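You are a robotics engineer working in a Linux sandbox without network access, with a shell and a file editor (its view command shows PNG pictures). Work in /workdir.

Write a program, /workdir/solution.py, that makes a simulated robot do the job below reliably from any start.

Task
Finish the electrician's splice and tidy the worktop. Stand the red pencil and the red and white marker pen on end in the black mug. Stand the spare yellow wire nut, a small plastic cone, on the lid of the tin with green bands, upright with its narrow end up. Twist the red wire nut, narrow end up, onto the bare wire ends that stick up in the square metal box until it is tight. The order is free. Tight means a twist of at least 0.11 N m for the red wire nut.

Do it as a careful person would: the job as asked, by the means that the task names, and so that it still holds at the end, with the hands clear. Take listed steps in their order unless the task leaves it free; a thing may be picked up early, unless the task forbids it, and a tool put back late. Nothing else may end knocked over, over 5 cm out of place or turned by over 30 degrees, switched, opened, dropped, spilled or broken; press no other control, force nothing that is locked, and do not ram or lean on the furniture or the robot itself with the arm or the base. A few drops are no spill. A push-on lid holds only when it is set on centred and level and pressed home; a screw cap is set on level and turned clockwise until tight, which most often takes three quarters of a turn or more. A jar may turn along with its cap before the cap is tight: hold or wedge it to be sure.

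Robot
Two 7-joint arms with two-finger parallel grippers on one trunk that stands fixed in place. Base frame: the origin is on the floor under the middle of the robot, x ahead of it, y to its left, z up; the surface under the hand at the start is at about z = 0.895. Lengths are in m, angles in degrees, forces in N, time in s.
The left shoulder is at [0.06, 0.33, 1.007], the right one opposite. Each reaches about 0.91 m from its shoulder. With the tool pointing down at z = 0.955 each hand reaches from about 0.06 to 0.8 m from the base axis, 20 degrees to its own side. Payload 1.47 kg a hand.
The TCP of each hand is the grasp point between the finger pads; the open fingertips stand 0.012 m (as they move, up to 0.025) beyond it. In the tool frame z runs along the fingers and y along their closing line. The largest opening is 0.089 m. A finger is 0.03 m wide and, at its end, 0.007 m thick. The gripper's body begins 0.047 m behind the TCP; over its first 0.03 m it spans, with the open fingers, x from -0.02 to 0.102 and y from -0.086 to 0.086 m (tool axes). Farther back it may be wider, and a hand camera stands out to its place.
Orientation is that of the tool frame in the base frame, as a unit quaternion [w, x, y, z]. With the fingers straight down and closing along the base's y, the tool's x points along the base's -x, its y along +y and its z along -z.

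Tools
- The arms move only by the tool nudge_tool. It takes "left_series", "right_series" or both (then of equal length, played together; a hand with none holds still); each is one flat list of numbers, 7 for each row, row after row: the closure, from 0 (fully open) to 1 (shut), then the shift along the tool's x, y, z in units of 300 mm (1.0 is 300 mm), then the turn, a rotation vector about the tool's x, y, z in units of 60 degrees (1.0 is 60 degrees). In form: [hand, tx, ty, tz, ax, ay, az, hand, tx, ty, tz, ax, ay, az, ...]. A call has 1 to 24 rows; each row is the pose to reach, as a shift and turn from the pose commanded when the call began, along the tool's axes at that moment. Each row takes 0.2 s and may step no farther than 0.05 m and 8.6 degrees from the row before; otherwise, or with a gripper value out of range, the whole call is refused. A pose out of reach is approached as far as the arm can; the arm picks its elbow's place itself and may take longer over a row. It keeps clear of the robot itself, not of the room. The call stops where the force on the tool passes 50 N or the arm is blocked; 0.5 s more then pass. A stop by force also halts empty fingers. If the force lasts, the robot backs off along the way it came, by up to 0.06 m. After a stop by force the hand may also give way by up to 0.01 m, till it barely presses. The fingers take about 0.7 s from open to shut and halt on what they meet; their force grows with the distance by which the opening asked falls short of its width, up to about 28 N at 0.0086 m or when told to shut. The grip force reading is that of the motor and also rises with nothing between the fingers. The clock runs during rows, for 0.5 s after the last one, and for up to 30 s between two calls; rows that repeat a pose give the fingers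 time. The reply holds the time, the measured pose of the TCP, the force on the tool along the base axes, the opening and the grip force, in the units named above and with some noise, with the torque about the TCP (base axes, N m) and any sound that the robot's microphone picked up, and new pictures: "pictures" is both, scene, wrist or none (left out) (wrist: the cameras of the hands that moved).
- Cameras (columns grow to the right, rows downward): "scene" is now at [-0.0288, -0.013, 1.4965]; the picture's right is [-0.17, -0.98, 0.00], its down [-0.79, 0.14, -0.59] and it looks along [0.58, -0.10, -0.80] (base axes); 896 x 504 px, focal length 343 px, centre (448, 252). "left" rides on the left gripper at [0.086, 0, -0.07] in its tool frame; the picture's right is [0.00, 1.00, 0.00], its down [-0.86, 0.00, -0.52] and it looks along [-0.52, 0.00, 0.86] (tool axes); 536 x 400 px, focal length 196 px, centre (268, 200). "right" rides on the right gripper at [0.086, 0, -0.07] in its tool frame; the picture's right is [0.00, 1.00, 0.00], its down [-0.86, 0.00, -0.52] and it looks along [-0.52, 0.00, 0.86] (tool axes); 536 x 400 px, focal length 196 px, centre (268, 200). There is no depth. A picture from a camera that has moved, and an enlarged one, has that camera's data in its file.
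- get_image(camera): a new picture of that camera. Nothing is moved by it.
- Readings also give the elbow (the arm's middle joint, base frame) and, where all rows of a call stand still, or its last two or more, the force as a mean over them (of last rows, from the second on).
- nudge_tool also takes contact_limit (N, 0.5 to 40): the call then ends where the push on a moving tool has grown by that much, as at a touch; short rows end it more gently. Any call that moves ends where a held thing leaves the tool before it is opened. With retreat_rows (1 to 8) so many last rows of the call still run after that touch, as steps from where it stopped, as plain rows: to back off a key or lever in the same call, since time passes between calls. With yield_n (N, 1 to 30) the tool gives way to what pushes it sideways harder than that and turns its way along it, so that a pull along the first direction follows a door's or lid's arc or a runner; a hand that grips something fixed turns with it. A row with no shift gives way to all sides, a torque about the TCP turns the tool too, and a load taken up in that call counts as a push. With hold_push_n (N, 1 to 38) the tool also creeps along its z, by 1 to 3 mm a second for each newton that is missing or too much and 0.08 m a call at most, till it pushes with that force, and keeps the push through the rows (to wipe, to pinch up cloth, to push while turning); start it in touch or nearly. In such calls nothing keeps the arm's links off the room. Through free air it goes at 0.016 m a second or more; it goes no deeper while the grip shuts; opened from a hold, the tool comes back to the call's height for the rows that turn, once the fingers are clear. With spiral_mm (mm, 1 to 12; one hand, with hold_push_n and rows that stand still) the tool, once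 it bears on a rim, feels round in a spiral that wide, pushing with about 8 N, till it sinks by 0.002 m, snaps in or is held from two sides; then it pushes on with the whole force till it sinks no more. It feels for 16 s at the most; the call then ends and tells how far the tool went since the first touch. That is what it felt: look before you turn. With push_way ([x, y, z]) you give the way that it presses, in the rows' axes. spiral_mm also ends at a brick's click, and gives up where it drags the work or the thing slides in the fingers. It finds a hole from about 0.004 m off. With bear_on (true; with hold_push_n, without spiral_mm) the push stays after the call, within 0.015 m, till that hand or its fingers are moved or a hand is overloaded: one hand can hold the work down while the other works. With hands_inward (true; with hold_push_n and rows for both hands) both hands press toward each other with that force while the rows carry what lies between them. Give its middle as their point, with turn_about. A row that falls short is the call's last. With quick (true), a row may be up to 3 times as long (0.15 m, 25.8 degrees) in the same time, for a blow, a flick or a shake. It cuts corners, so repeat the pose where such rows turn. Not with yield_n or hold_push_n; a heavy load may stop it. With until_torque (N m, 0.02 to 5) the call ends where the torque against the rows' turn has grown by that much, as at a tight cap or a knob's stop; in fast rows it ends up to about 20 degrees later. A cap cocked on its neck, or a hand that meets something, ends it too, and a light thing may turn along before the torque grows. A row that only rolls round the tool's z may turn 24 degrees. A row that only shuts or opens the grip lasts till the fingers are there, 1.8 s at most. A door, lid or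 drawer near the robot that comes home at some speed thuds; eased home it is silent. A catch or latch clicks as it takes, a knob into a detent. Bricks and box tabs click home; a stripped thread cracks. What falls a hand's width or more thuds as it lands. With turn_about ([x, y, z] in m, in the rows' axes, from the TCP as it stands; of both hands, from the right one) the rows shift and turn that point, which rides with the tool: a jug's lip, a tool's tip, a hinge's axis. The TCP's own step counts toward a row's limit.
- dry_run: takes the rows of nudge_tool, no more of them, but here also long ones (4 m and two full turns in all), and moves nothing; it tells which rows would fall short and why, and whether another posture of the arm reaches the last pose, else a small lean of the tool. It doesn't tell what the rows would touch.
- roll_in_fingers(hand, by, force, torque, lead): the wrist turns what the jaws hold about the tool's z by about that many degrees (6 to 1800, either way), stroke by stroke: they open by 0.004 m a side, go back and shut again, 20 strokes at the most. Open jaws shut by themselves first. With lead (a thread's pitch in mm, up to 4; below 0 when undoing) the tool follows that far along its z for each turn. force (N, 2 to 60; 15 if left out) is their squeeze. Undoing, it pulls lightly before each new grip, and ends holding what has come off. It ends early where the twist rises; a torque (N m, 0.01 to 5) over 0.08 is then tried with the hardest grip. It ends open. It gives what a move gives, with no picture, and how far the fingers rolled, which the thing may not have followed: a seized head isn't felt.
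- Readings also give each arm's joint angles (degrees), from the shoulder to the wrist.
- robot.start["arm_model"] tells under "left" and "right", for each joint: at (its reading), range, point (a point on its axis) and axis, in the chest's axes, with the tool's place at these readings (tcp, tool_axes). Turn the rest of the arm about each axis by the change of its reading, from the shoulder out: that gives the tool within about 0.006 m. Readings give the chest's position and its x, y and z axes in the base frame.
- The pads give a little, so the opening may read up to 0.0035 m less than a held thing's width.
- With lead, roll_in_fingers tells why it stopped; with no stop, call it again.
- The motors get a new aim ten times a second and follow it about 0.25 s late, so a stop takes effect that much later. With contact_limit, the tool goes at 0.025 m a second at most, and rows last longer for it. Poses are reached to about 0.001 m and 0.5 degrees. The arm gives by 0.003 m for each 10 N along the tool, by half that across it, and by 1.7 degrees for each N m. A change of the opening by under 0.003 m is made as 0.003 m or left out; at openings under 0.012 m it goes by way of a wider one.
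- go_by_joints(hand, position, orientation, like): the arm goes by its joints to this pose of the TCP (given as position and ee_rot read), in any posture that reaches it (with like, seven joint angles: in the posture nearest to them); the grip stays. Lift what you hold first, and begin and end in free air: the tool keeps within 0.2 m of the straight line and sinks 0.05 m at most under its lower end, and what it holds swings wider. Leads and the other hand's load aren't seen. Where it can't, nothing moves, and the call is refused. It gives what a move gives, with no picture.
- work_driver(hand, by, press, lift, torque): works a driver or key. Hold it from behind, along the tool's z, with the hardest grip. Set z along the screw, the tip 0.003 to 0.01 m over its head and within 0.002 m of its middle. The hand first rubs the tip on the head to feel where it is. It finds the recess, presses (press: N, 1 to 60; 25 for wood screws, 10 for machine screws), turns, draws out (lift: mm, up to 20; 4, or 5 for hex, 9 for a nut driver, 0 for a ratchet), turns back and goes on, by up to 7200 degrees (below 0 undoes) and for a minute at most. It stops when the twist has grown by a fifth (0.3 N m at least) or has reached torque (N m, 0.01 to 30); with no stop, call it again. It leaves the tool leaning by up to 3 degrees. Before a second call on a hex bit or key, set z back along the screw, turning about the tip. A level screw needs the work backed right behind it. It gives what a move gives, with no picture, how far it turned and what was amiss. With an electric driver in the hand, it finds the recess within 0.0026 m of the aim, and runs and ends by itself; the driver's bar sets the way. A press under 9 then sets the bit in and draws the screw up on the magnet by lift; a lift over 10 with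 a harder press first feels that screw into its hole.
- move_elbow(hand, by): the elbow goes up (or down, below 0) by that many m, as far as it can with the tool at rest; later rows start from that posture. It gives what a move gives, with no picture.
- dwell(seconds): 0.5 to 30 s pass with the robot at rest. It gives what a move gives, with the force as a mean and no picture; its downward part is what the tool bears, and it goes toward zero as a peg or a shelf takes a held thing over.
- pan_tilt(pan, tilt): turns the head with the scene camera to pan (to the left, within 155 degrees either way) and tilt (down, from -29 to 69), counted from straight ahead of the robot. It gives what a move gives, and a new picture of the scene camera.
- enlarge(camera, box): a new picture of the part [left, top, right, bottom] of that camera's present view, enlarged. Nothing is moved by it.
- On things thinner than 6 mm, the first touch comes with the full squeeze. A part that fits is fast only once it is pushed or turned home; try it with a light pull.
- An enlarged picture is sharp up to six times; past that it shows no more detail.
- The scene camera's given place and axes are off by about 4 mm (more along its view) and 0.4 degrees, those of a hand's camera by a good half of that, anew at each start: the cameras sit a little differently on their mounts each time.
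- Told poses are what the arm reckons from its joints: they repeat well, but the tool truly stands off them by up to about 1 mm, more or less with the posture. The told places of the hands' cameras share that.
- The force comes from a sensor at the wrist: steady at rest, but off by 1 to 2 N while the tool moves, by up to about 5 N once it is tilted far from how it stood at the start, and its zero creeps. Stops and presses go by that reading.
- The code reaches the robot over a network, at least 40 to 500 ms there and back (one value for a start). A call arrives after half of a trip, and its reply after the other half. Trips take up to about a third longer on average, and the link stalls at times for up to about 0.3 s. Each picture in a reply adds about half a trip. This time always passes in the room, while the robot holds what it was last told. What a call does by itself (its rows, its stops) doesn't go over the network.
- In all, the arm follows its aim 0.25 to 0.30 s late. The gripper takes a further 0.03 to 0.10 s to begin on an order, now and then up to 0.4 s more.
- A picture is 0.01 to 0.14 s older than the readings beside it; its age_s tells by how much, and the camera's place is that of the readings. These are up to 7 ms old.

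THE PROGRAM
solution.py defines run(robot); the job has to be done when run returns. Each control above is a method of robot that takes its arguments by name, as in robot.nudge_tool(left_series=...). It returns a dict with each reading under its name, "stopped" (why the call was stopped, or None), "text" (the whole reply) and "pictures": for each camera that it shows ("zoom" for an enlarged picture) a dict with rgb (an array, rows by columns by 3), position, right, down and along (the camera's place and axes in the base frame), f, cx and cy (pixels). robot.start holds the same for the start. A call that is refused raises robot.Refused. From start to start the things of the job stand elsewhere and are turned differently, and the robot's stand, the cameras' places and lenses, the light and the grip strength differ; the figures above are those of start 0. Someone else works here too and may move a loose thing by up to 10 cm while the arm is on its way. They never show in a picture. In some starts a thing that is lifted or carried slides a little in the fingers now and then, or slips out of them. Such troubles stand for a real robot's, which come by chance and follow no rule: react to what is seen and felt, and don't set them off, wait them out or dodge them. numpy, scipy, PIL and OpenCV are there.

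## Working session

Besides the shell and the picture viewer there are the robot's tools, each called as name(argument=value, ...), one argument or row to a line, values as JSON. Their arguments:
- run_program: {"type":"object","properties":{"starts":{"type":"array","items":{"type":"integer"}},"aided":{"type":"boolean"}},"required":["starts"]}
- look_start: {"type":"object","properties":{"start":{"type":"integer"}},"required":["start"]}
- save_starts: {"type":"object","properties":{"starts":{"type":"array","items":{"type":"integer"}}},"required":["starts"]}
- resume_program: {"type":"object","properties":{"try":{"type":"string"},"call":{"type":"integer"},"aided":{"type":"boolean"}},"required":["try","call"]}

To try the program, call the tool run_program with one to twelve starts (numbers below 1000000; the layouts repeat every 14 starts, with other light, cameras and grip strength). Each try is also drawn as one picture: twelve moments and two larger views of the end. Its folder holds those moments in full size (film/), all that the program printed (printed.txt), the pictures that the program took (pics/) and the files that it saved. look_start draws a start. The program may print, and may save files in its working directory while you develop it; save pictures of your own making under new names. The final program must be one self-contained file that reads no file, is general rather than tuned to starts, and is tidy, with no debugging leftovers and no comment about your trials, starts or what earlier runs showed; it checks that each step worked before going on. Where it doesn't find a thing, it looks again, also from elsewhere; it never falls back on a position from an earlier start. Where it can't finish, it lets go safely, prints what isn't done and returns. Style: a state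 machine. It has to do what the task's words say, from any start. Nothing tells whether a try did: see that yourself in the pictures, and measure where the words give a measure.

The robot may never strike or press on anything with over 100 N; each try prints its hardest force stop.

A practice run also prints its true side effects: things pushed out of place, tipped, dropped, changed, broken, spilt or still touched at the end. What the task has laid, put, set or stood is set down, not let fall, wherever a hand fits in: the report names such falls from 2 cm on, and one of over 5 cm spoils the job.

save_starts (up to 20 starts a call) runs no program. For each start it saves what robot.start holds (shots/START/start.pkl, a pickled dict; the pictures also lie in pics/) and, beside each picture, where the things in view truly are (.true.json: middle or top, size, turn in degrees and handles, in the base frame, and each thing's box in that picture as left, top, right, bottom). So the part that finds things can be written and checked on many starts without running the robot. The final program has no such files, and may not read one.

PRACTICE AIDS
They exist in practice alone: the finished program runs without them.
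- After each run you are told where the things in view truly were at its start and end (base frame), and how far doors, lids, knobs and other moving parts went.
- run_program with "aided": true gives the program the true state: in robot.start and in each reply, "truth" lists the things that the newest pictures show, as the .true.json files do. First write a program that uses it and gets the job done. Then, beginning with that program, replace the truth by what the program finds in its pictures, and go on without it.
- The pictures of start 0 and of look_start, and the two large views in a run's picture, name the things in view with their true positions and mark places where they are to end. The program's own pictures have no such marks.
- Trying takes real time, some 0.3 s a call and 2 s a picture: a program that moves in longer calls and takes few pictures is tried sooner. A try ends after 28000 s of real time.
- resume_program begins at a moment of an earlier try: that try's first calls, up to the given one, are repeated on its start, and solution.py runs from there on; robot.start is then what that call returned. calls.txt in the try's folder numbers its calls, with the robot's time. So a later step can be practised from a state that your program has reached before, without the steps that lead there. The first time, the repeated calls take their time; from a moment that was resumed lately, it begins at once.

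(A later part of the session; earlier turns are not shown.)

```bash
cd /workdir; cut -c1-260 runs/010_start0/log.txt
```

```text
[0 t0.0] STATE survey red nut left q [  39  -14    4   84    1  110 -136]
[12 t9.5]   things <tin [ 0.633 -0.485  0.895] ax [1. 0. 0.] s0.77 err [  3. -10.]> <mug [0.494 0.419 0.895] ax [-0.26  0.97  0.  ] s0.75 err [-1.7 -1.9]> <box [0.592 0.015 0.895] ax [0.94 0.34 0.  ] s0.71 err [-0.6 -4.6]> <marker [0.453 0.218 0.904] ax [0.35 
[12 t9.5] STATE locate red nut left q [-44 -22   1  96   0 106 -63]
[16 t16.8]    look_down <box [0.592 0.019 0.895] ax [0.94 0.33 0.  ] s0.93 err [-1.1 -1.2]>
[17 t16.8]    look_at_place None
[21 t20.9]    look_down <red nut [0.469 0.049 0.908] ax [0. 0. 1.] s0.83 err [-0.8 -1.4]>
[23 t25.8]   grasp (right, <pose [0.469 0.049 0.924] yaw 30 tilt 0>, 0.0067, False)
[23 t25.8] STATE approach red nut right q [-44 -22   1  96   0 106 -63]
[28 t33.1]       fit <red nut [0.47  0.049 0.908] ax [0. 0. 1.] s0.85 err [-0.4 -1. ]>
[28 t33.1]    see_again <red nut [0.47  0.049 0.908] ax [0. 0. 1.] s0.85 err [-0.4 -1. ]>
[32 t39.7]       fit <red nut [0.469 0.051 0.908] ax [0. 0. 1.] s0.87 err [-0.8  0.8]>
[32 t39.7]    see_again <red nut [0.469 0.051 0.908] ax [0. 0. 1.] s0.87 err [-0.8  0.8]>
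[32 t39.7]    sight_twice <red nut [0.469 0.05  0.908] ax [0. 0. 1.] s0.83 err [-0.6 -0.1]>
[36 t44.7] STATE grip red nut right q [46 17 -4 95  1 68 12]
[42 t52.2]   TRUTH in hand red nut [0.8 0.2 0.6] tilt 0 thought 90 w 0.0156
[42 t52.2]       fit <red nut [0.47  0.05  0.905] ax [0.   0.01 1.  ] s0.80 err [-0.4 -0.8]>
[42 t52.2]    sight_load -0.0035
[43 t53.8] STATE carry red nut right q [45 17 -3 95  1 68 12]
[44 t53.8]   TRUTH in hand red nut [ 0.3 -0.2  1.1] tilt 1 thought 90 w 0.0156
[44 t53.8]       fit <red nut [0.469 0.049 0.949] ax [-0. -0.  1.] s0.81 err [ 0.1 -0.6]>
[44 t53.8]    sight_load -0.0043
[44 t53.8] STATE seat red nut right q [45 17 -3 95  1 68 12]
[46 t55.0]   TRUTH in hand red nut [-0.6  0.4  0.2] tilt 16 thought 75 w 0.0156
[47 t55.0]   TRUTH in hand red nut [-0.1  1.   1.4] tilt 15 thought 75 w 0.0156
[47 t55.0]    look_down <box [0.592 0.02  0.895] ax [0.95 0.32 0.  ] s0.90 err [-1.4 -0.1]>
[49 t58.4]   TRUTH in hand red nut [0.9 0.1 1.1] tilt 0 thought 90 w 0.0156
[49 t58.4]       fit <wire [0.592 0.018 0.963] ax [0. 0. 1.] s0.88 err [-0.6 -1.6]>
[49 t58.4]    see_again <wire [0.592 0.018 0.963] ax [0. 0. 1.] s0.88 err [-0.6 -1.6]>
[53 t64.9]   TRUTH in hand red nut [-0.  -0.1  0.6] tilt 0 thought 90 w 0.0156
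[53 t64.9]       fit <wire [0.592 0.021 0.963] ax [0. 0. 1.] s0.92 err [-0.9  1.5]>
[53 t64.9]    see_again <wire [0.592 0.021 0.963] ax [0. 0. 1.] s0.92 err [-0.9  1.5]>
[53 t64.9]    sight_twice <wire [0.592 0.02  0.963] ax [0. 0. 1.] s0.00 err [-0.8 -0.1]>
[54 t64.9]   TRUTH in hand red nut [-0.  -0.1  0.6] tilt 0 thought 90 w 0.0156
[54 t64.9]       fit <red nut [0.591 0.02  1.013] ax [0. 0. 1.] s0.87 err [0.4 0.3]>
[54 t64.9]    sight_load -0.0028
[55 t64.9]   TRUTH in hand red nut [-0.  -0.1  0.6] tilt 0 thought 90 w 0.0156
[55 t64.9]       fit <wire [0.592 0.021 0.963] ax [0. 0. 1.] s0.93 err [-0.9  1.4]>
[55 t64.9]    see_again <wire [0.592 0.021 0.963] ax [0. 0. 1.] s0.93 err [-0.9  1.4]>
[60 t72.5]   stopped nudge_tool stopped in row 7 (right hand): the force on the tool changed by as much as was asked; the commanded pose now lies on the row's line, as far along as t
[60 t72.5]    feel True foot [0.5922 0.0195 0.9636] <pose [0.592 0.02  0.993] yaw 123 tilt -0>
[60 t72.5] STATE twist red nut right q [ 33  35   1  65  -1  81 -89]
[61 t76.6]    push <pose [0.592 0.02  0.991] yaw -47 tilt 0> z 0.9907 tz 0.02
[69 t93.8]    push <pose [0.591 0.02  0.989] yaw -47 tilt 0> z 0.9892 tz 0.01
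[77 t110.7]    push <pose [0.592 0.02  0.987] yaw -47 tilt -0> z 0.9866 tz 0.02
[85 t124.9]   stopped nudge_tool stopped in row 4 (right hand): the torque grew by the amount asked; the commanded pose is now the measured one
[85 t124.9]    push <pose [0.592 0.019 0.986] yaw 102 tilt -0> z 0.986 tz -0.13
[86 t126.1]    push <pose [0.593 0.019 0.986] yaw 97 tilt 0> z 0.9859 tz 0.13
[87 t127.3]    push <pose [0.593 0.02  0.986] yaw 91 tilt 1> z 0.9858 tz 0.26
[88 t128.6]    push <pose [0.594 0.02  0.986] yaw 85 tilt 1> z 0.9855 tz 0.27
[88 t128.6]    draw_tight True
[92 t133.9] STATE check red nut right q [ 28  35  10  58  -6  86 -50]
[95 t135.8]    look_down <box [0.593 0.021 0.895] ax [0.94 0.33 0.  ] s0.88 err [-0.8  0.2]>
[96 t135.8]    look_at_place <red nut [0.593 0.021 0.971] ax [0. 0. 1.] s0.86 err [-1.  -0.4]>
[96 t135.8] STATE locate yellow nut right q [29  6  4 95 -1 64  1]
[99 t139.3]    look_down <tin [ 0.629 -0.476  0.895] ax [1. 0. 0.] s0.96 err [-1. -1.]>
[100 t139.3]    look_at_place None
[103 t142.1]    look_down <yellow nut [ 0.508 -0.395  0.908] ax [0. 0. 1.] s0.73 err [-1.5 -0.2]>
[103 t142.1]   grasp (right, <pose [ 0.503 -0.397  0.927] yaw 15 tilt 15>, 0.3739, False)
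[103 t142.1] STATE approach yellow nut right q [ -9 -29   0 129   0  64   0]
[106 t146.3]       fit <yellow nut [ 0.51  -0.395  0.908] ax [0. 0. 1.] s0.82 err [-0.3 -0.4]>
[106 t146.3]    see_again <yellow nut [ 0.51  -0.395  0.908] ax [0. 0. 1.] s0.82 err [-0.3 -0.4]>
[108 t147.5] STATE grip yellow nut right q [-16 -13   5 134  11  46 -33]
[114 t155.1]   TRUTH in hand yellow nut [0.1 0.2 0.1] tilt 0 thought 90 w 0.0152
[114 t155.1]       fit <yellow nut [ 0.51  -0.397  0.906] ax [-0.  0.  1.] s0.83 err [ 0.1 -0.6]>
[114 t155.1]    sight_load -0.0018
[115 t156.7] STATE carry yellow nut right q [-16 -13   4 134  10  46 -32]
[116 t156.7]   TRUTH in hand yellow nut [ 0.3 -0.1  0.5] tilt 0 thought 90 w 0.0152
[116 t156.7]       fit <yellow nut [ 0.51  -0.396  0.95 ] ax [ 0. -0.  1.] s0.82 err [-0.2 -1. ]>
[116 t156.7]    sight_load -0.0022
[116 t156.7] STATE set_on_tin yellow nut right q [-16 -13   4 134  10  46 -32]
[119 t159.5]   TRUTH in hand yellow nut [-0.5  0.6 -0.4] tilt 0 thought 90 w 0.0152
[120 t159.5]   TRUTH in hand yellow nut [-0.5  0.6 -0.4] tilt 0 thought 90 w 0.0152
[120 t159.5]    look_down <tin [ 0.629 -0.476  0.895] ax [1. 0. 0.] s0.95 err [-1. -1.]>
[122 t161.4]   TRUTH in hand yellow nut [0.1 0.1 0.1] tilt 0 thought 90 w 0.0152
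[122 t161.4]       fit <yellow nut [ 0.629 -0.476  1.068] ax [-0.  0.  1.] s0.73 err [-0.1 -0.3]>
[122 t161.4]    sight_load -0.0049
[124 t166.5]   stopped nudge_tool stopped in row 11 (right hand): the force on the tool changed by as much as was asked; the commanded pose now lies on the row's line, as far along as 
[124 t166.5]    feel True foot [ 0.6292 -0.4764  1.0117] <pose [ 0.624 -0.476  1.047] yaw 0 tilt 15>
[125 t166.5]   TRUTH in hand yellow nut [ 0.7  0.6 -3.2] tilt 0 thought 90 w 0.0152
[125 t166.5]       fit <tin [ 0.634 -0.476  0.895] ax [1. 0. 0.] s0.76 err [ 4. -1.]>
[125 t166.5]    confirm_place None
[127 t169.4] STATE check yellow nut right q [-11   9  -6  90   5  67 -18]
[130 t170.6]    look_down <tin [ 0.629 -0.476  0.895] ax [1. 0. 0.] s0.94 err [-1. -1.]>
[131 t170.6]    look_at_place <yellow nut [ 0.629 -0.476  1.028] ax [0. 0. 1.] s0.50 err [-0.2  0.9]>
[131 t170.6] STATE locate marker right q [ -9  -4  -5 106   0  62   0]
[136 t177.1]    look_down <mug [0.495 0.421 0.895] ax [-0.21  0.98  0.  ] s0.65 err [-1.2 -0. ]>
[137 t177.1]    look_at_place <marker [0.53  0.418 0.974] ax [ 0.28 -0.07 -0.96] s0.34 err [ 74.3 194.7]>
[137 t177.1] STATE locate pencil right q [59 36  2 61 -1 53  0]
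[139 t177.1]    look_down <mug [0.495 0.421 0.895] ax [-0.21  0.98  0.  ] s0.65 err [-1.2 -0. ]>
[140 t177.1]    look_at_place None
[145 t184.5]    look_down <pencil [ 0.381 -0.259  0.899] ax [-0.31 -0.95  0.  ] s0.96 err [-2.5 -5.6]>
[147 t188.6]   grasp (left, <pose [ 0.402 -0.195  0.922] yaw 252 tilt 55>, 0.6655, False)
[147 t188.6] STATE approach pencil left q [-44 -22   1  96   0 106 -63]
[152 t196.6]       fit <pencil [ 0.381 -0.259  0.899] ax [-0.31 -0.95  0.  ] s0.92 err [-3.1 -5.7]>
[152 t196.6]    see_again <pencil [ 0.381 -0.259  0.899] ax [-0.31 -0.95  0.  ] s0.92 err [-3.1 -5.7]>
[154 t197.9] STATE grip pencil left q [  46   18   -2  108   72   51 -111]
[158 t205.2]   stopped nudge_tool stopped in row 6 (left hand): the force on the tool changed by as much as was asked; the commanded pose now lies on the row's line, as far along as th
[158 t205.2]    feel True foot None <pose [ 0.402 -0.195  0.922] yaw 252 tilt 55>
[160 t206.6]   TRUTH in hand pencil [-3.1 -1.  -4.6] tilt 1 thought 0 w 0.0076
[160 t206.6]       fit <pencil [ 0.38  -0.258  0.899] ax [0.31 0.95 0.  ] s0.71 err [-3.3 -5.3]>
[160 t206.6]    sight_load -0.0005
[161 t208.1]   stopped nudge_tool stopped in row 4 (left hand): the held thing left the tool; the commanded pose is now the measured one
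[161 t208.1] TROUBLE the left hand was stopped: stopped in row 4 (left hand): the held thing left the tool; the commanded pose is now the measured one
[161 t208.1] STATE recover pencil left q [  45   18    0  108   71   50 -110]
[163 t210.6] STATE survey pencil left q [  45   17   -1  107   69   51 -108]
[171 t215.6]   things <tin [ 0.629 -0.476  0.895] ax [1. 0. 0.] s0.94 err [-1. -1.]> <mug [0.495 0.421 0.895] ax [-0.21  0.98  0.  ] s0.65 err [-1.2 -0. ]> <box [0.593 0.021 0.895] ax [0.94 0.33 0.  ] s0.88 err [-0.8  0.2]> <marker [0.529 0.416 0.974] ax [ 0.2
[171 t215.6] STATE locate pencil left q [-44 -21   1  96   0 106 -63]
[174 t221.0]    look_down <mug [0.497 0.421 0.895] ax [-0.21  0.98  0.  ] s0.75 err [ 0.8 -0.2]>
[175 t221.0]    look_at_place None
[179 t226.3]    look_down <pencil [ 0.383 -0.255  0.899] ax [0.3  0.96 0.  ] s0.94 err [-2.8 -6.2]>
[179 t226.3]   grasp (left, <pose [ 0.403 -0.192  0.922] yaw 253 tilt 55>, 0.6610, False)
[179 t226.3] STATE approach pencil left q [60 13  2 86  0 66  0]
[183 t233.2]       fit <pencil [ 0.383 -0.254  0.899] ax [0.29 0.96 0.  ] s0.92 err [-3.2 -5. ]>
[183 t233.2]    see_again <pencil [ 0.383 -0.254  0.899] ax [0.29 0.96 0.  ] s0.92 err [-3.2 -5. ]>
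[185 t234.4] STATE grip pencil left q [  44   18    0  109   72   50 -111]
[187 t238.8]   stopped nudge_tool stopped in row 6 (left hand): the force on the tool changed by as much as was asked; the commanded pose now lies on the row's line, as far along as th
[187 t238.8]    feel True foot None <pose [ 0.402 -0.191  0.922] yaw 253 tilt 55>
[189 t240.2]   TRUTH in hand pencil [-3.2 -0.4 -4.5] tilt 19 thought 0 w 0.0076
[189 t240.2]       fit <pencil [ 0.381 -0.254  0.899] ax [0.29 0.96 0.  ] s0.78 err [-3.3 -5.3]>
[189 t240.2]    sight_load -0.0005
[190 t241.8] STATE carry pencil left q [  43   17    1  109   71   50 -110]
[191 t241.8]   TRUTH in hand pencil [-3.3 -1.  -4.3] tilt 18 thought 0 w 0.0076
[191 t241.8]       fit <pencil [ 0.381 -0.254  0.944] ax [0.29 0.96 0.  ] s0.74 err [-4.  -5.5]>
[191 t241.8]    sight_load -0.0010
[191 t241.8] STATE put_in_mug pencil left q [  43   17    1  109   71   50 -110]
[196 t249.3]   TRUTH in hand pencil [-3.2 -0.7 -5. ] tilt 90 thought 90 w 0.0072
[196 t249.3]       fit <pencil [0.484 0.418 1.148] ax [0. 0. 1.] s0.70 err [-0.7  1.6]>
[196 t249.3]    sight_load -0.0008
[197 t249.3]   TRUTH in hand pencil [-2.5 -0.2 -5.5] tilt 90 thought 90 w 0.0072
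[197 t249.3]       fit <mug [0.494 0.421 0.895] ax [-0.21  0.98  0.  ] s0.67 err [-2.4  0.1]>
[197 t249.3]    confirm_place None
[200 t261.0]   stopped nudge_tool stopped in row 17 (left hand): the force on the tool changed by as much as was asked; the commanded pose now lies on the row's line, as far along as t
[200 t261.0]    feel True foot [0.484  0.4181 0.8963] <pose [0.464 0.406 1.049] yaw 210 tilt -35>
[201 t261.0]   TRUTH in hand pencil [-2.8 -0.8 -5. ] tilt 90 thought 90 w 0.0072
[201 t261.0]       fit <mug [0.494 0.421 0.895] ax [-0.21  0.98  0.  ] s0.68 err [-2.3  0. ]>
[201 t261.0]    confirm_place None
[203 t264.3]   TRUTH moved pencil [0.481, 0.423, 0.988] -> [0.467 0.413 0.986] 12.0 100 since 202
[203 t264.3] STATE check pencil left q [  15  -43  -11  139  -32   57 -134]
[208 t269.8]    look_down <mug [0.497 0.42  0.895] ax [-0.21  0.98  0.  ] s0.73 err [ 1.  -0.8]>
[209 t269.8]    look_at_place <pencil [0.466 0.413 0.985] ax [ 0.08  0.01 -1.  ] s0.56 err [-1.3 -0.5]>
[209 t269.8] STATE finish pencil left q [-12 -31   0 131   0  65   0]
[212 t274.5]       fit <box [0.593 0.023 0.895] ax [0.95 0.32 0.  ] s0.72 err [-1.1  1.8]>
[212 t274.5]       fit <red nut [0.592 0.023 0.971] ax [0. 0. 1.] s0.72 err [-1.6  2. ]>
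[213 t274.5]       fit <tin [ 0.633 -0.478  0.895] ax [1. 0. 0.] s0.68 err [ 3. -3.]>
[213 t274.5]       fit <yellow nut [ 0.633 -0.479  1.028] ax [0. 0. 1.] s0.72 err [ 3.9 -2.2]>
[214 t274.5]       fit <mug [0.494 0.423 0.895] ax [0.92 0.4  0.  ] s0.64 err [-2.5  2.2]>
[214 t274.5]       fit <mug [0.492 0.424 0.895] ax [-0.21  0.98  0.  ] s0.73 err [-3.7  3. ]>
[214 t274.5]       fit <marker [0.537 0.438 0.969] ax [ 0.84 -0.   -0.54] s0.51 err [ 80.8 215.5]>
[214 t274.5] STATE check marker left q [-44 -22   1  96   0 106 -63]
[219 t282.6]    look_down <mug [0.497 0.422 0.895] ax [-0.21  0.98  0.  ] s0.70 err [0.7 1.2]>
[220 t282.6]    look_at_place None
[220 t282.6] TROUBLE it is not seen in its place
[220 t282.6] STATE recover marker left q [ 16  -3 -12 101 -15  86 108]
[221 t285.4] STATE survey marker left q [ 16  -2 -12  97 -15  90 107]
[229 t290.4]   things <tin [ 0.629 -0.476  0.895] ax [1. 0. 0.] s0.94 err [-1. -1.]> <mug [0.497 0.422 0.895] ax [-0.21  0.98  0.  ] s0.70 err [0.7 1.2]> <box [0.593 0.021 0.895] ax [0.94 0.33 0.  ] s0.88 err [-0.8  0.2]> <marker [0.453 0.224 0.904] ax [0.35 0
[229 t290.4] STATE locate marker left q [-44 -22   1  96   1 106 -63]
[234 t299.9]    look_down <mug [0.496 0.423 0.895] ax [-0.21  0.98  0.  ] s0.70 err [0.3 1.8]>
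[235 t299.9]    look_at_place None
[239 t305.2]    look_down <marker [0.455 0.223 0.904] ax [0.35 0.94 0.  ] s0.85 err [-1.  -0.5]>
[239 t305.2]   grasp (left, <pose [0.434 0.167 0.921] yaw 69 tilt 55>, 0.7644, False)
[239 t305.2] STATE approach marker left q [ 15 -39   0 136   0  68   0]
[244 t313.2]       fit <marker [0.455 0.223 0.904] ax [0.35 0.94 0.  ] s0.80 err [-0.5  0.1]>
[244 t313.2]    see_again <marker [0.455 0.223 0.904] ax [0.35 0.94 0.  ] s0.80 err [-0.5  0.1]>
[245 t313.2] STATE grip marker left q [ 50   6  -1 121 -46  88 135]
[249 t320.2]   stopped nudge_tool stopped in row 5 (left hand): the force on the tool changed by as much as was asked; the commanded pose now lies on the row's line, as far along as th
[249 t320.2]    feel True foot None <pose [0.435 0.168 0.921] yaw 70 tilt 55>
[251 t321.6]   TRUTH in hand marker [-0.7  0.6  0.2] tilt 0 thought 0 w 0.0167
[251 t321.6]       fit <marker [0.446 0.198 0.905] ax [-0.35 -0.94 -0.  ] s0.44 err [ -9.9 -24.9]>
[251 t321.6]    sight_load 0.0270
[252 t323.0] TROUBLE it does not sit in the fingers as planned
[252 t323.0] STATE recover marker left q [ 50  10  -1 123 -47  84 139]
[253 t324.5] STATE survey marker left q [ 50   6  -1 121 -46  88 135]
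[262 t330.9]   things <tin [ 0.629 -0.476  0.895] ax [1. 0. 0.] s0.94 err [-1. -1.]> <mug [0.496 0.423 0.895] ax [-0.21  0.98  0.  ] s0.70 err [0.3 1.8]> <box [0.593 0.021 0.895] ax [0.94 0.33 0.  ] s0.88 err [-0.8  0.2]> <marker [0.456 0.223 0.904] ax [-0.35 
[262 t330.9] STATE locate marker left q [-44 -22   1  96   0 106 -63]
[265 t336.4]    look_down <mug [0.494 0.42  0.895] ax [-0.18  0.98  0.  ] s0.73 err [-1.9 -1.1]>
[266 t336.4]    look_at_place <marker [0.469 0.395 0.97 ] ax [-0.57  0.17 -0.8 ] s0.32 err [ 13.3 171.8]>
[266 t336.4] STATE finish marker left q [ -38   -3    9  101   15   86 -108]
[268 t339.9]       fit <box [0.594 0.022 0.895] ax [0.95 0.31 0.  ] s0.72 err [0.3 1.1]>
[268 t339.9]       fit <red nut [0.593 0.023 0.971] ax [0. 0. 1.] s0.72 err [-0.9  1.6]>
[269 t339.9]       fit <tin [ 0.634 -0.478  0.895] ax [1. 0. 0.] s0.68 err [ 4. -3.]>
[269 t339.9]       fit <yellow nut [ 0.634 -0.479  1.028] ax [0. 0. 1.] s0.72 err [ 4.8 -2.3]>
[270 t339.9]       fit <mug [0.495 0.424 0.895] ax [0.87 0.49 0.  ] s0.64 err [-0.9  3.4]>
[270 t339.9]       fit <mug [0.494 0.424 0.895] ax [-0.23  0.97  0.  ] s0.73 err [-1.9  3.2]>
[270 t339.9]       fit <marker [0.534 0.425 0.969] ax [ 0.62 -0.16 -0.77] s0.41 err [ 77.7 201.6]>
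[270 t339.9] STATE check marker left q [-44 -22   1  96   0 106 -63]
[273 t343.1]    look_down <mug [0.495 0.42  0.895] ax [-0.21  0.98  0.  ] s0.73 err [-0.8 -1.4]>
[274 t343.1]    look_at_place <marker [0.47  0.395 0.967] ax [-0.48  0.2  -0.85] s0.31 err [ 13.7 172. ]>
[274 t343.1] STATE finish marker left q [ -30   -3    2  101   14   86 -108]
[276 t346.6]       fit <box [0.594 0.022 0.895] ax [0.95 0.31 0.  ] s0.72 err [0.3 1.1]>
[276 t346.6]       fit <red nut [0.593 0.023 0.971] ax [0. 0. 1.] s0.72 err [-0.9  1.7]>
[277 t346.6]       fit <tin [ 0.634 -0.478  0.895] ax [1. 0. 0.] s0.68 err [ 4. -3.]>
[277 t346.6]       fit <yellow nut [ 0.634 -0.479  1.028] ax [0. 0. 1.] s0.71 err [ 4.6 -2.3]>
[278 t346.6]       fit <mug [0.495 0.424 0.895] ax [0.92 0.4  0.  ] s0.64 err [-1.5  2.9]>
[278 t346.6]       fit <mug [0.495 0.424 0.895] ax [-0.23  0.97  0.  ] s0.73 err [-1.5  2.9]>
[278 t346.6]       fit <marker [0.488 0.45  0.967] ax [-0.48 -0.58  0.66] s0.46 err [ 32.4 226.9]>
[278 t346.6] STATE check marker left q [-45 -22   2  96   1 106 -64]
[281 t349.7]    look_down <mug [0.494 0.42  0.895] ax [-0.23  0.97  0.  ] s0.72 err [-1.7 -1.4]>
[282 t349.7]    look_at_place <marker [0.464 0.407 0.974] ax [0.18 0.16 0.97] s0.33 err [  7.9 184.1]>
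[282 t349.7] STATE finish marker left q [ -31   -3    3  101   14   86 -108]
[284 t354.0]       fit <box [0.594 0.022 0.895] ax [0.95 0.31 0.  ] s0.72 err [0.3 1.1]>
[284 t354.0]       fit <red nut [0.593 0.023 0.971] ax [0. 0. 1.] s0.72 err [-0.7  1.7]>
[285 t354.0]       fit <tin [ 0.634 -0.478  0.895] ax [1. 0. 0.] s0.68 err [ 4. -3.]>
[285 t354.0]       fit <yellow nut [ 0.634 -0.479  1.028] ax [0. 0. 1.] s0.72 err [ 4.6 -2.3]>
[286 t354.0]       fit <mug [0.495 0.424 0.895] ax [0.87 0.49 0.  ] s0.64 err [-0.9  3.4]>
[286 t354.0]       fit <mug [0.494 0.424 0.895] ax [-0.23  0.97  0.  ] s0.73 err [-1.9  3.2]>
[286 t354.0]       fit <marker [0.531 0.423 0.969] ax [ 0.57 -0.19 -0.8 ] s0.40 err [ 74.8 199.9]>
[287 t354.0]       fit <mug [0.495 0.424 0.895] ax [0.87 0.49 0.  ] s0.64 err [-0.9  3.4]>
[287 t354.0]       fit <mug [0.494 0.424 0.895] ax [-0.23  0.97  0.  ] s0.73 err [-1.9  3.2]>
[287 t354.0]       fit <pencil [0.469 0.421 0.985] ax [ 0.33  0.16 -0.93] s0.52 err [2.2 7.7]>
[287 t354.0] STATE report pencil left q [-46 -22   2  96   1 106 -64]
```

View /workdir/runs/010_start0/film.png

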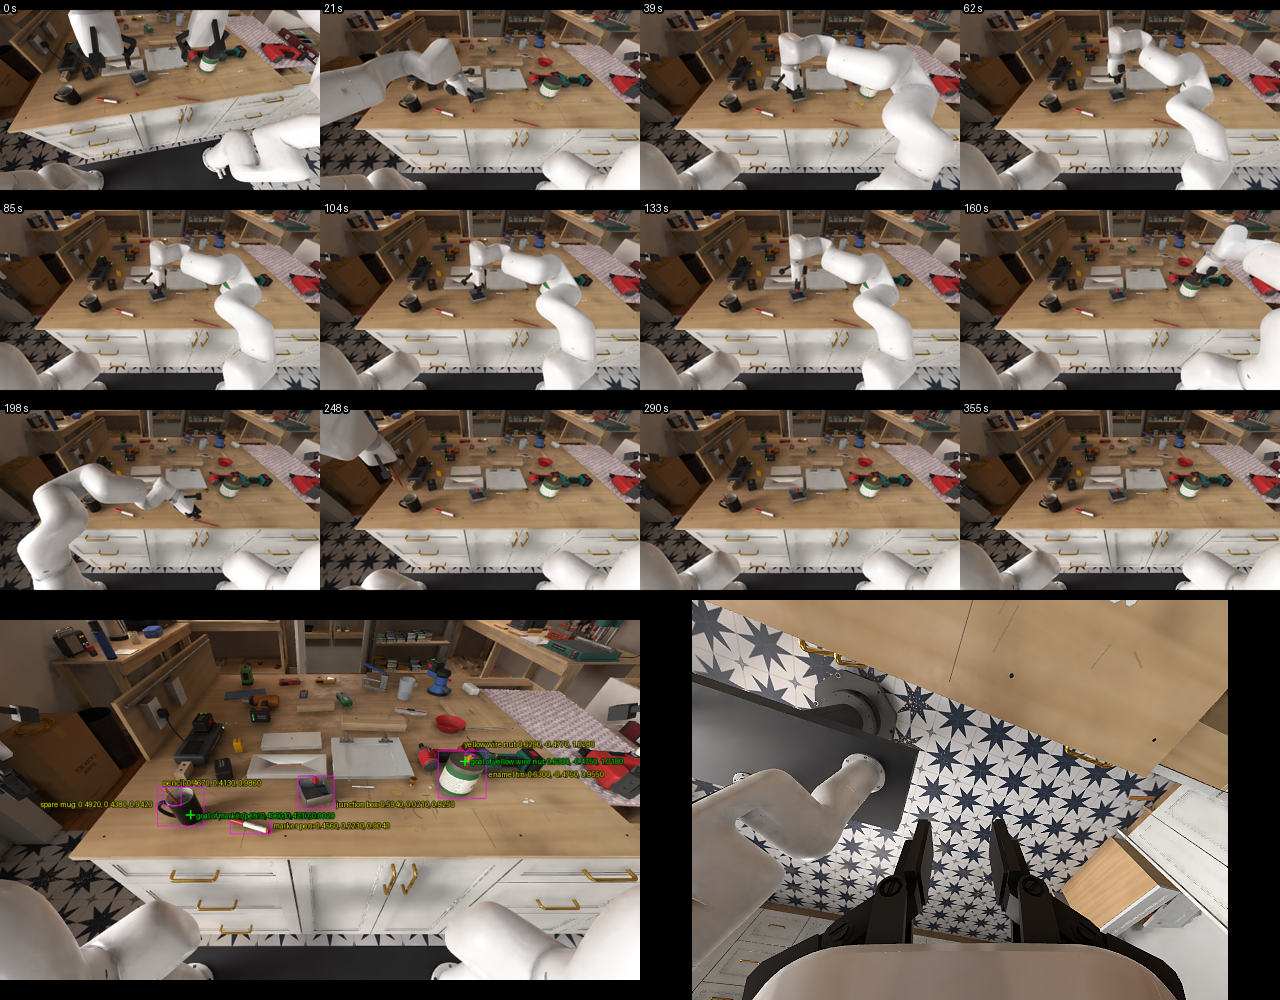

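```bash
cd /workdir; grep -v "TRUTH in hand\|  fit \|push <" runs/010_start1/log.txt | cut -c1-200 | sed -n 25,175p
```

```text
[59 t67.1] STATE twist red nut left q [18 22 -3 84  1 74 89]
[84 t119.2]   stopped nudge_tool stopped in row 4 (left hand): the torque grew by the amount asked; the commanded pose is now the measured one
[87 t122.8]    draw_tight True
[91 t128.1] STATE check red nut left q [16 22  1 78  0 80 53]
[94 t130.1]    look_down <box [0.625 0.168 0.895] ax [ 1.   -0.08  0.  ] s0.89 err [ 2.3 -0.6]>
[95 t130.1]    look_at_place <red nut [0.625 0.169 0.971] ax [0. 0. 1.] s0.85 err [ 1.7 -0.3]>
[95 t130.1] STATE locate yellow nut left q [ 12  -4   4 107   0  62  -1]
[98 t132.7]    look_down <tin [ 0.774 -0.138  0.895] ax [1. 0. 0.] s0.57 err [ 208. -124.]>
[101 t134.6]    look_down <tin [ 0.763 -0.086  0.895] ax [1. 0. 0.] s0.63 err [197. -72.]>
[104 t136.4]    look_down <tin [ 0.768 -0.149  0.895] ax [1. 0. 0.] s0.56 err [ 202. -135.]>
[105 t136.4]    look_at_place None
[108 t138.8]    look_down <yellow nut [ 0.604 -0.111  0.908] ax [0. 0. 1.] s0.77 err [ 1.5 -1.7]>
[110 t145.1]   grasp (right, <pose [ 0.601 -0.109  0.929] yaw -30 tilt 30>, 1.4859, False)
[110 t145.1] STATE approach yellow nut right q [-44 -22   1  96   0 106 -63]
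[118 t156.8]   stopped nudge_tool stopped in row 2 (right hand): the force on the tool passed its limit at 57 N (the readings are from after the stop); the commanded pose is now the me
[118 t156.8] TROUBLE the right hand was stopped: stopped in row 2 (right hand): the force on the tool passed its limit at 57 N (the readings are from after the stop); the commanded pose is now the mea
[118 t156.8] STATE recover yellow nut right q [ 25  11   4 108 -33  49  79]
[119 t158.8] STATE survey yellow nut right q [ 26  10   4 106 -33  52  78]
[129 t163.1]   things <tin [ 0.781 -0.049  0.895] ax [1. 0. 0.] s0.49 err [215. -35.]> <mug [0.607 0.329 0.895] ax [-0.61 -0.79  0.  ] s0.71 err [2.1 1.3]> <box [0.625 0.168 0.895] ax [ 1.   -0.08  0.
[129 t163.1] STATE locate yellow nut right q [-44 -22   1  96   0 106 -63]
[133 t170.2]    look_down <tin [ 0.763 -0.076  0.895] ax [1. 0. 0.] s0.64 err [197. -62.]>
[134 t170.2]    look_at_place None
[137 t173.2]    look_down <yellow nut [ 0.601 -0.108  0.908] ax [0. 0. 1.] s0.76 err [-1.5  1.4]>
[137 t173.2]   grasp (right, <pose [ 0.598 -0.106  0.929] yaw -30 tilt 30>, 1.4958, False)
[137 t173.2] STATE approach yellow nut right q [ 20  -4   2 106   0  62   0]
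[139 t178.5]   TRUTH moved tin [0.566, -0.014, 0.955] -> [ 0.567 -0.01   0.955] 96.0 0 since 138
[143 t182.7]   stopped nudge_tool stopped in row 2 (right hand): the force on the tool passed its limit at 58 N (the readings are from after the stop); the commanded pose is now the me
[143 t182.7] TROUBLE the right hand was stopped: stopped in row 2 (right hand): the force on the tool passed its limit at 58 N (the readings are from after the stop); the commanded pose is now the mea
[143 t182.7] STATE recover yellow nut right q [ 26  11   4 108 -33  49  80]
[144 t183.9] STATE survey yellow nut right q [ 26  10   4 106 -33  52  78]
[154 t188.5]   things <tin [ 0.769 -0.202  0.895] ax [1. 0. 0.] s0.47 err [ 203. -193.]> <mug [0.607 0.329 0.895] ax [-0.61 -0.79  0.  ] s0.71 err [1.6 1.3]> <box [0.625 0.168 0.895] ax [ 1.   -0.08  
[154 t188.5] STATE locate yellow nut right q [-44 -22   1  96   0 106 -63]
[158 t195.5]    look_down <tin [ 0.813 -0.215  0.895] ax [1. 0. 0.] s0.65 err [ 247. -206.]>
[161 t198.1]    look_down <tin [ 0.819 -0.217  0.895] ax [1. 0. 0.] s0.65 err [ 253. -208.]>
[162 t198.1]    look_at_place None
[166 t202.4]    look_down <yellow nut [ 0.601 -0.109  0.908] ax [0. 0. 1.] s0.75 err [-1.6  0.5]>
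[166 t202.4]   grasp (right, <pose [ 0.598 -0.107  0.929] yaw -30 tilt 30>, 1.4947, False)
[166 t202.4] STATE approach yellow nut right q [ 16  -4   6 106   1  62   0]
[172 t211.0]   stopped nudge_tool stopped in row 2 (right hand): the force on the tool passed its limit at 62 N (the readings are from after the stop); the commanded pose is now the me
[172 t211.0] TROUBLE the right hand was stopped: stopped in row 2 (right hand): the force on the tool passed its limit at 62 N (the readings are from after the stop); the commanded pose is now the mea
[172 t211.0] STATE recover yellow nut right q [ 28  10   2 108 -33  48  79]
[173 t212.2] STATE survey yellow nut right q [ 28  10   2 106 -33  52  78]
[183 t216.6]   things <tin [ 0.769 -0.202  0.895] ax [1. 0. 0.] s0.47 err [ 201. -197.]> <mug [0.607 0.329 0.895] ax [-0.61 -0.79  0.  ] s0.71 err [1.6 1.3]> <box [0.625 0.168 0.895] ax [ 1.   -0.08  
[183 t216.6] STATE locate yellow nut right q [-44 -22   1  96   0 106 -63]
[189 t226.5]    look_down <tin [ 0.802 -0.212  0.895] ax [1. 0. 0.] s0.64 err [ 234. -207.]>
[190 t226.5]    look_at_place None
[196 t229.1]    look_down <yellow nut [ 0.601 -0.109  0.908] ax [0. 0. 1.] s0.77 err [-1.8  0.3]>
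[196 t229.1]   grasp (right, <pose [ 0.598 -0.107  0.929] yaw -30 tilt 30>, 1.4950, False)
[196 t229.1] STATE approach yellow nut right q [ 16  -4   6 107   1  62   0]
[202 t238.4] TROUBLE the right hand fell short of its place
[202 t238.4] STATE recover yellow nut right q [ 28  11   2 108 -34  50  80]
[203 t239.4]   TRUTH moved tin [0.569, -0.004, 0.955] -> [0.566 0.002 0.955] 98.0 0 since 202
[205 t241.5] STATE survey yellow nut right q [ 29  10   2 106 -33  53  78]
[215 t246.0]   things <tin [ 0.769 -0.202  0.895] ax [1. 0. 0.] s0.47 err [ 203. -204.]> <mug [0.607 0.329 0.895] ax [-0.61 -0.79  0.  ] s0.71 err [1.6 1.3]> <box [0.625 0.168 0.895] ax [ 1.   -0.08  
[215 t246.0] STATE locate yellow nut right q [-44 -22   1  96   0 106 -63]
[219 t252.7]    look_down <tin [ 0.817 -0.213  0.895] ax [1. 0. 0.] s0.65 err [ 251. -215.]>
[222 t254.9]    look_down <tin [ 0.807 -0.218  0.895] ax [1. 0. 0.] s0.65 err [ 241. -220.]>
[223 t254.9]    look_at_place None
[230 t258.7]    look_down <yellow nut [ 0.602 -0.109  0.908] ax [0. 0. 1.] s0.77 err [-1.1  0.5]>
[230 t258.7]   grasp (right, <pose [ 0.599 -0.107  0.929] yaw -30 tilt 30>, 1.4935, False)
[230 t258.7] STATE approach yellow nut right q [ 16  -4   6 107   1  62   0]
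[237 t268.1]    see_again <yellow nut [ 0.602 -0.107  0.908] ax [0. 0. 1.] s0.85 err [-0.7  2.1]>
[242 t272.4] STATE grip yellow nut right q [ 28  12   2 108 -35  50  81]
[243 t273.9]   stopped nudge_tool stopped in row 3 (right hand): the force on the tool passed its limit at 52 N (the readings are from after the stop); the commanded pose is now the me
[243 t273.9] TROUBLE the right hand was stopped: stopped in row 3 (right hand): the force on the tool passed its limit at 52 N (the readings are from after the stop); the commanded pose is now the mea
[243 t273.9] STATE recover yellow nut right q [ 28  11   2 108 -34  48  81]
[245 t276.1] STATE survey yellow nut right q [ 28  12   2 108 -34  50  81]
[256 t281.5]   things <tin [ 0.769 -0.202  0.895] ax [1. 0. 0.] s0.47 err [ 203. -206.]> <mug [0.607 0.329 0.895] ax [-0.63 -0.78  0.  ] s0.71 err [2.1 1.2]> <box [0.625 0.168 0.895] ax [ 1.   -0.08  
[256 t281.5] STATE locate yellow nut right q [-44 -22   1  96   0 106 -63]
[262 t291.7]    look_down <tin [ 0.808 -0.215  0.895] ax [1. 0. 0.] s0.65 err [ 242. -219.]>
[265 t293.6]    look_down <tin [ 0.824 -0.219  0.895] ax [1. 0. 0.] s0.65 err [ 258. -223.]>
[266 t293.6]    look_at_place None
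[273 t297.4]    look_down <yellow nut [ 0.602 -0.108  0.908] ax [0. 0. 1.] s0.76 err [-1.4  0.7]>
[273 t297.4]   grasp (right, <pose [ 0.598 -0.106  0.929] yaw -30 tilt 30>, 1.4946, False)
[273 t297.4] STATE approach yellow nut right q [ 16  -4   6 106   1  62   0]
[279 t305.7]    see_again <yellow nut [ 0.602 -0.107  0.908] ax [0. 0. 1.] s0.84 err [-0.8  1.9]>
[280 t305.7] STATE grip yellow nut right q [ 28  11   2 108 -35  50  81]
[281 t307.3]   stopped nudge_tool stopped in row 3 (right hand): the force on the tool changed by as much as was asked; the commanded pose now lies on the row's line, as far along as t
[281 t307.3] TROUBLE the right hand was stopped: stopped in row 3 (right hand): the force on the tool changed by as much as was asked; the commanded pose now lies on the row's line, as far along as th
[281 t307.3] STATE recover yellow nut right q [ 28  11   2 109 -35  49  81]
[282 t308.3] STATE survey yellow nut right q [ 28  12   2 108 -35  50  81]
[293 t313.7]   things <tin [ 0.771 -0.049  0.895] ax [1. 0. 0.] s0.50 err [206. -56.]> <mug [0.606 0.329 0.895] ax [-0.61 -0.79  0.  ] s0.71 err [1.4 1.2]> <box [0.625 0.168 0.895] ax [ 1.   -0.08  0.
[293 t313.7] STATE locate yellow nut right q [-44 -22   1  96   1 106 -63]
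[297 t320.5]    look_down <tin [ 0.786 -0.064  0.895] ax [1. 0. 0.] s0.64 err [221. -71.]>
[298 t320.5]    look_at_place None
[302 t324.4]    look_down <yellow nut [ 0.601 -0.109  0.908] ax [0. 0. 1.] s0.77 err [-1.6  0.4]>
[302 t324.4]   grasp (right, <pose [ 0.598 -0.107  0.929] yaw -30 tilt 30>, 1.4947, False)
[302 t324.4] STATE approach yellow nut right q [ 22  -4   1 106   0  62   0]
[305 t329.1]    see_again <yellow nut [ 0.602 -0.107  0.908] ax [0. 0. 1.] s0.84 err [-0.7  1.9]>
[306 t329.1] STATE grip yellow nut right q [ 29  12   2 108 -35  50  81]
[307 t331.0]   stopped nudge_tool stopped in row 4 (right hand): the force on the tool changed by as much as was asked; the commanded pose now lies on the row's line, as far along as t
[307 t331.0] TROUBLE the right hand was stopped: stopped in row 4 (right hand): the force on the tool changed by as much as was asked; the commanded pose now lies on the row's line, as far along as th
[307 t331.0] STATE recover yellow nut right q [ 28  12   2 109 -35  49  81]
[308 t332.1] STATE survey yellow nut right q [ 29  12   2 108 -35  50  81]
[319 t338.9]   things <tin [ 0.771 -0.049  0.895] ax [1. 0. 0.] s0.50 err [206. -57.]> <mug [0.607 0.329 0.895] ax [-0.63 -0.78  0.  ] s0.71 err [2.1 1.2]> <box [0.625 0.168 0.895] ax [ 1.   -0.08  0.
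[319 t338.9] STATE locate yellow nut right q [-44 -22   1  96   0 106 -63]
[325 t349.8]    look_down <tin [ 0.823 -0.063  0.895] ax [1. 0. 0.] s0.64 err [258. -71.]>
[328 t352.2]    look_down <tin [ 0.783 -0.08   0.895] ax [1. 0. 0.] s0.64 err [218. -88.]>
[331 t354.6]    look_down <tin [ 0.828 -0.076  0.895] ax [1. 0. 0.] s0.64 err [263. -84.]>
[332 t354.6]    look_at_place None
[339 t358.9]    look_down <yellow nut [ 0.601 -0.108  0.908] ax [0. 0. 1.] s0.76 err [-1.6  1.3]>
[339 t358.9]   grasp (right, <pose [ 0.601 -0.108  0.924] yaw 15 tilt 0>, 0.0133, True)
[339 t358.9] STATE approach yellow nut right q [ 22  -4   0 106   0  62   0]
[342 t364.4]    see_again <yellow nut [ 0.601 -0.108  0.908] ax [0. 0. 1.] s0.77 err [-1.6  1.3]>
[343 t364.4] STATE grip yellow nut right q [26 22 -4 87  2 70  6]
[346 t368.6]    sight_load -0.0006
[347 t370.2] STATE carry yellow nut right q [25 22 -4 87  2 70  6]
[348 t370.2]    sight_load -0.0008
[348 t370.2] STATE set_down yellow nut right q [25 22 -4 87  2 70  6]
[349 t372.5]   TRUTH moved tin [0.565, 0.009, 0.955] -> [0.505 0.102 0.955] 41.0 0 since 348
[351 t377.9]   stopped nudge_tool stopped in row 9 (right hand): the force on the tool changed by as much as was asked; the commanded pose now lies on the row's line, as far along as t
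[351 t377.9]    feel True foot [0.4702 0.0014 0.8952] <pose [0.47  0.001 0.924] yaw 30 tilt 0>
[353 t380.8] STATE locate marker right q [ 34  10   5 104  -1  66   9]
[357 t383.4]    look_down <mug [0.604 0.328 0.895] ax [0.99 0.14 0.  ] s0.72 err [-0.8  0. ]>
[358 t383.4]    look_at_place <marker [0.626 0.352 0.974] ax [ 0.34  0.06 -0.94] s0.37 err [106.7  -2.3]>
[358 t383.4] STATE locate pencil right q [50 33  0 66  0 51  0]
[361 t386.1]    look_down <mug [0.603 0.328 0.895] ax [0.99 0.14 0.  ] s0.72 err [-1.8 -0.1]>
[362 t386.1]    look_at_place None
[366 t391.0]    look_down <pencil [ 0.481 -0.235  0.899] ax [0.85 0.53 0.  ] s0.96 err [-5.5 -2.2]>
[366 t391.0]   grasp (right, <pose [ 0.529 -0.205  0.924] yaw 212 tilt 25>, 1.3200, False)
[366 t391.0] STATE approach pencil right q [ 12 -34   0 133   0  66   0]
[370 t397.9]    see_again <pencil [ 0.483 -0.234  0.899] ax [0.85 0.53 0.  ] s0.96 err [-4.2 -1.5]>
[372 t399.1] STATE grip pencil right q [ 24  24  -8  83  -4  97 164]
[374 t403.3]   stopped nudge_tool stopped in row 5 (right hand): the force on the tool changed by as much as was asked; the commanded pose now lies on the row's line, as far along as t
[374 t403.3]    feel True foot None <pose [ 0.53  -0.204  0.924] yaw 212 tilt 25>
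[376 t404.7]    sight_load -0.0003
[377 t406.3] STATE carry pencil right q [ 24  24  -8  84  -4  96 164]
[378 t406.3]    sight_load -0.0002
[378 t406.3] STATE put_in_mug pencil right q [ 24  24  -8  84  -4  96 164]
[381 t413.0] TROUBLE go_by_joints was refused: it found no way there; nothing moved
[381 t413.0] STATE recover pencil right q [ 39  36  -5  42 -17  85   9]
[382 t415.0] STATE survey pencil right q [ 34  46  14  22 -32  96   9]
[392 t419.3]   things <tin [ 0.759 -0.048  0.895] ax [1. 0. 0.] s0.51 err [ 254. -150.]> <mug [0.603 0.328 0.895] ax [0.99 0.14 0.  ] s0.72 err [-1.8 -0.1]> <box [0.786 0.27  0.895] ax [1. 0. 0.] s0.4
[392 t419.3] STATE carry pencil right q [-44 -22   1  96   0 106 -63]
[393 t419.3]    sight_load 0.0000
[393 t419.3] STATE put_in_mug pencil right q [-44 -22   1  96   0 106 -63]
[397 t428.1]    sight_load 0.0000
[399 t428.1]    confirm_place None
[402 t440.8]   stopped nudge_tool stopped in row 17 (right hand): the force on the tool changed by as much as was asked; the commanded pose now lies on the row's line, as far along as 
[402 t440.8]    feel True foot [0.596  0.3192 0.8981] <pose [0.574 0.306 1.04 ] yaw 210 tilt -65>
[403 t440.8]    confirm_place None
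[405 t443.8]   TRUTH moved pencil [0.597, 0.312, 0.988] -> [0.584 0.306 0.986] 48.0 103 since 404
[405 t443.8] STATE check pencil right q [ 59  30  -8  81 -69  20 -98]
[409 t447.4]    look_down <mug [0.604 0.328 0.895] ax [0.99 0.15 0.  ] s0.69 err [-1.4 -0.3]>
[410 t447.4]    look_at_place None
[410 t447.4] TROUBLE it is not seen in its place
[410 t447.4] STATE recover pencil right q [51 32  0 68  0 50  0]
[411 t450.3] STATE survey pencil right q [51 32  0 64  0 54  0]
[422 t455.4]   things <tin [ 0.763 -0.047  0.895] ax [1. 0. 0.] s0.51 err [ 258. -149.]> <mug [0.604 0.328 0.895] ax [0.99 0.15 0.  ] s0.69 err [-1.4 -0.3]> <box [0.786 0.27  0.895] ax [1.   0.02 0.  
[422 t455.4] STATE locate pencil right q [-44 -22   1  96   1 106 -63]
[427 t464.0]    look_down <mug [0.604 0.328 0.895] ax [0.99 0.14 0.  ] s0.69 err [-0.8  0. ]>
```

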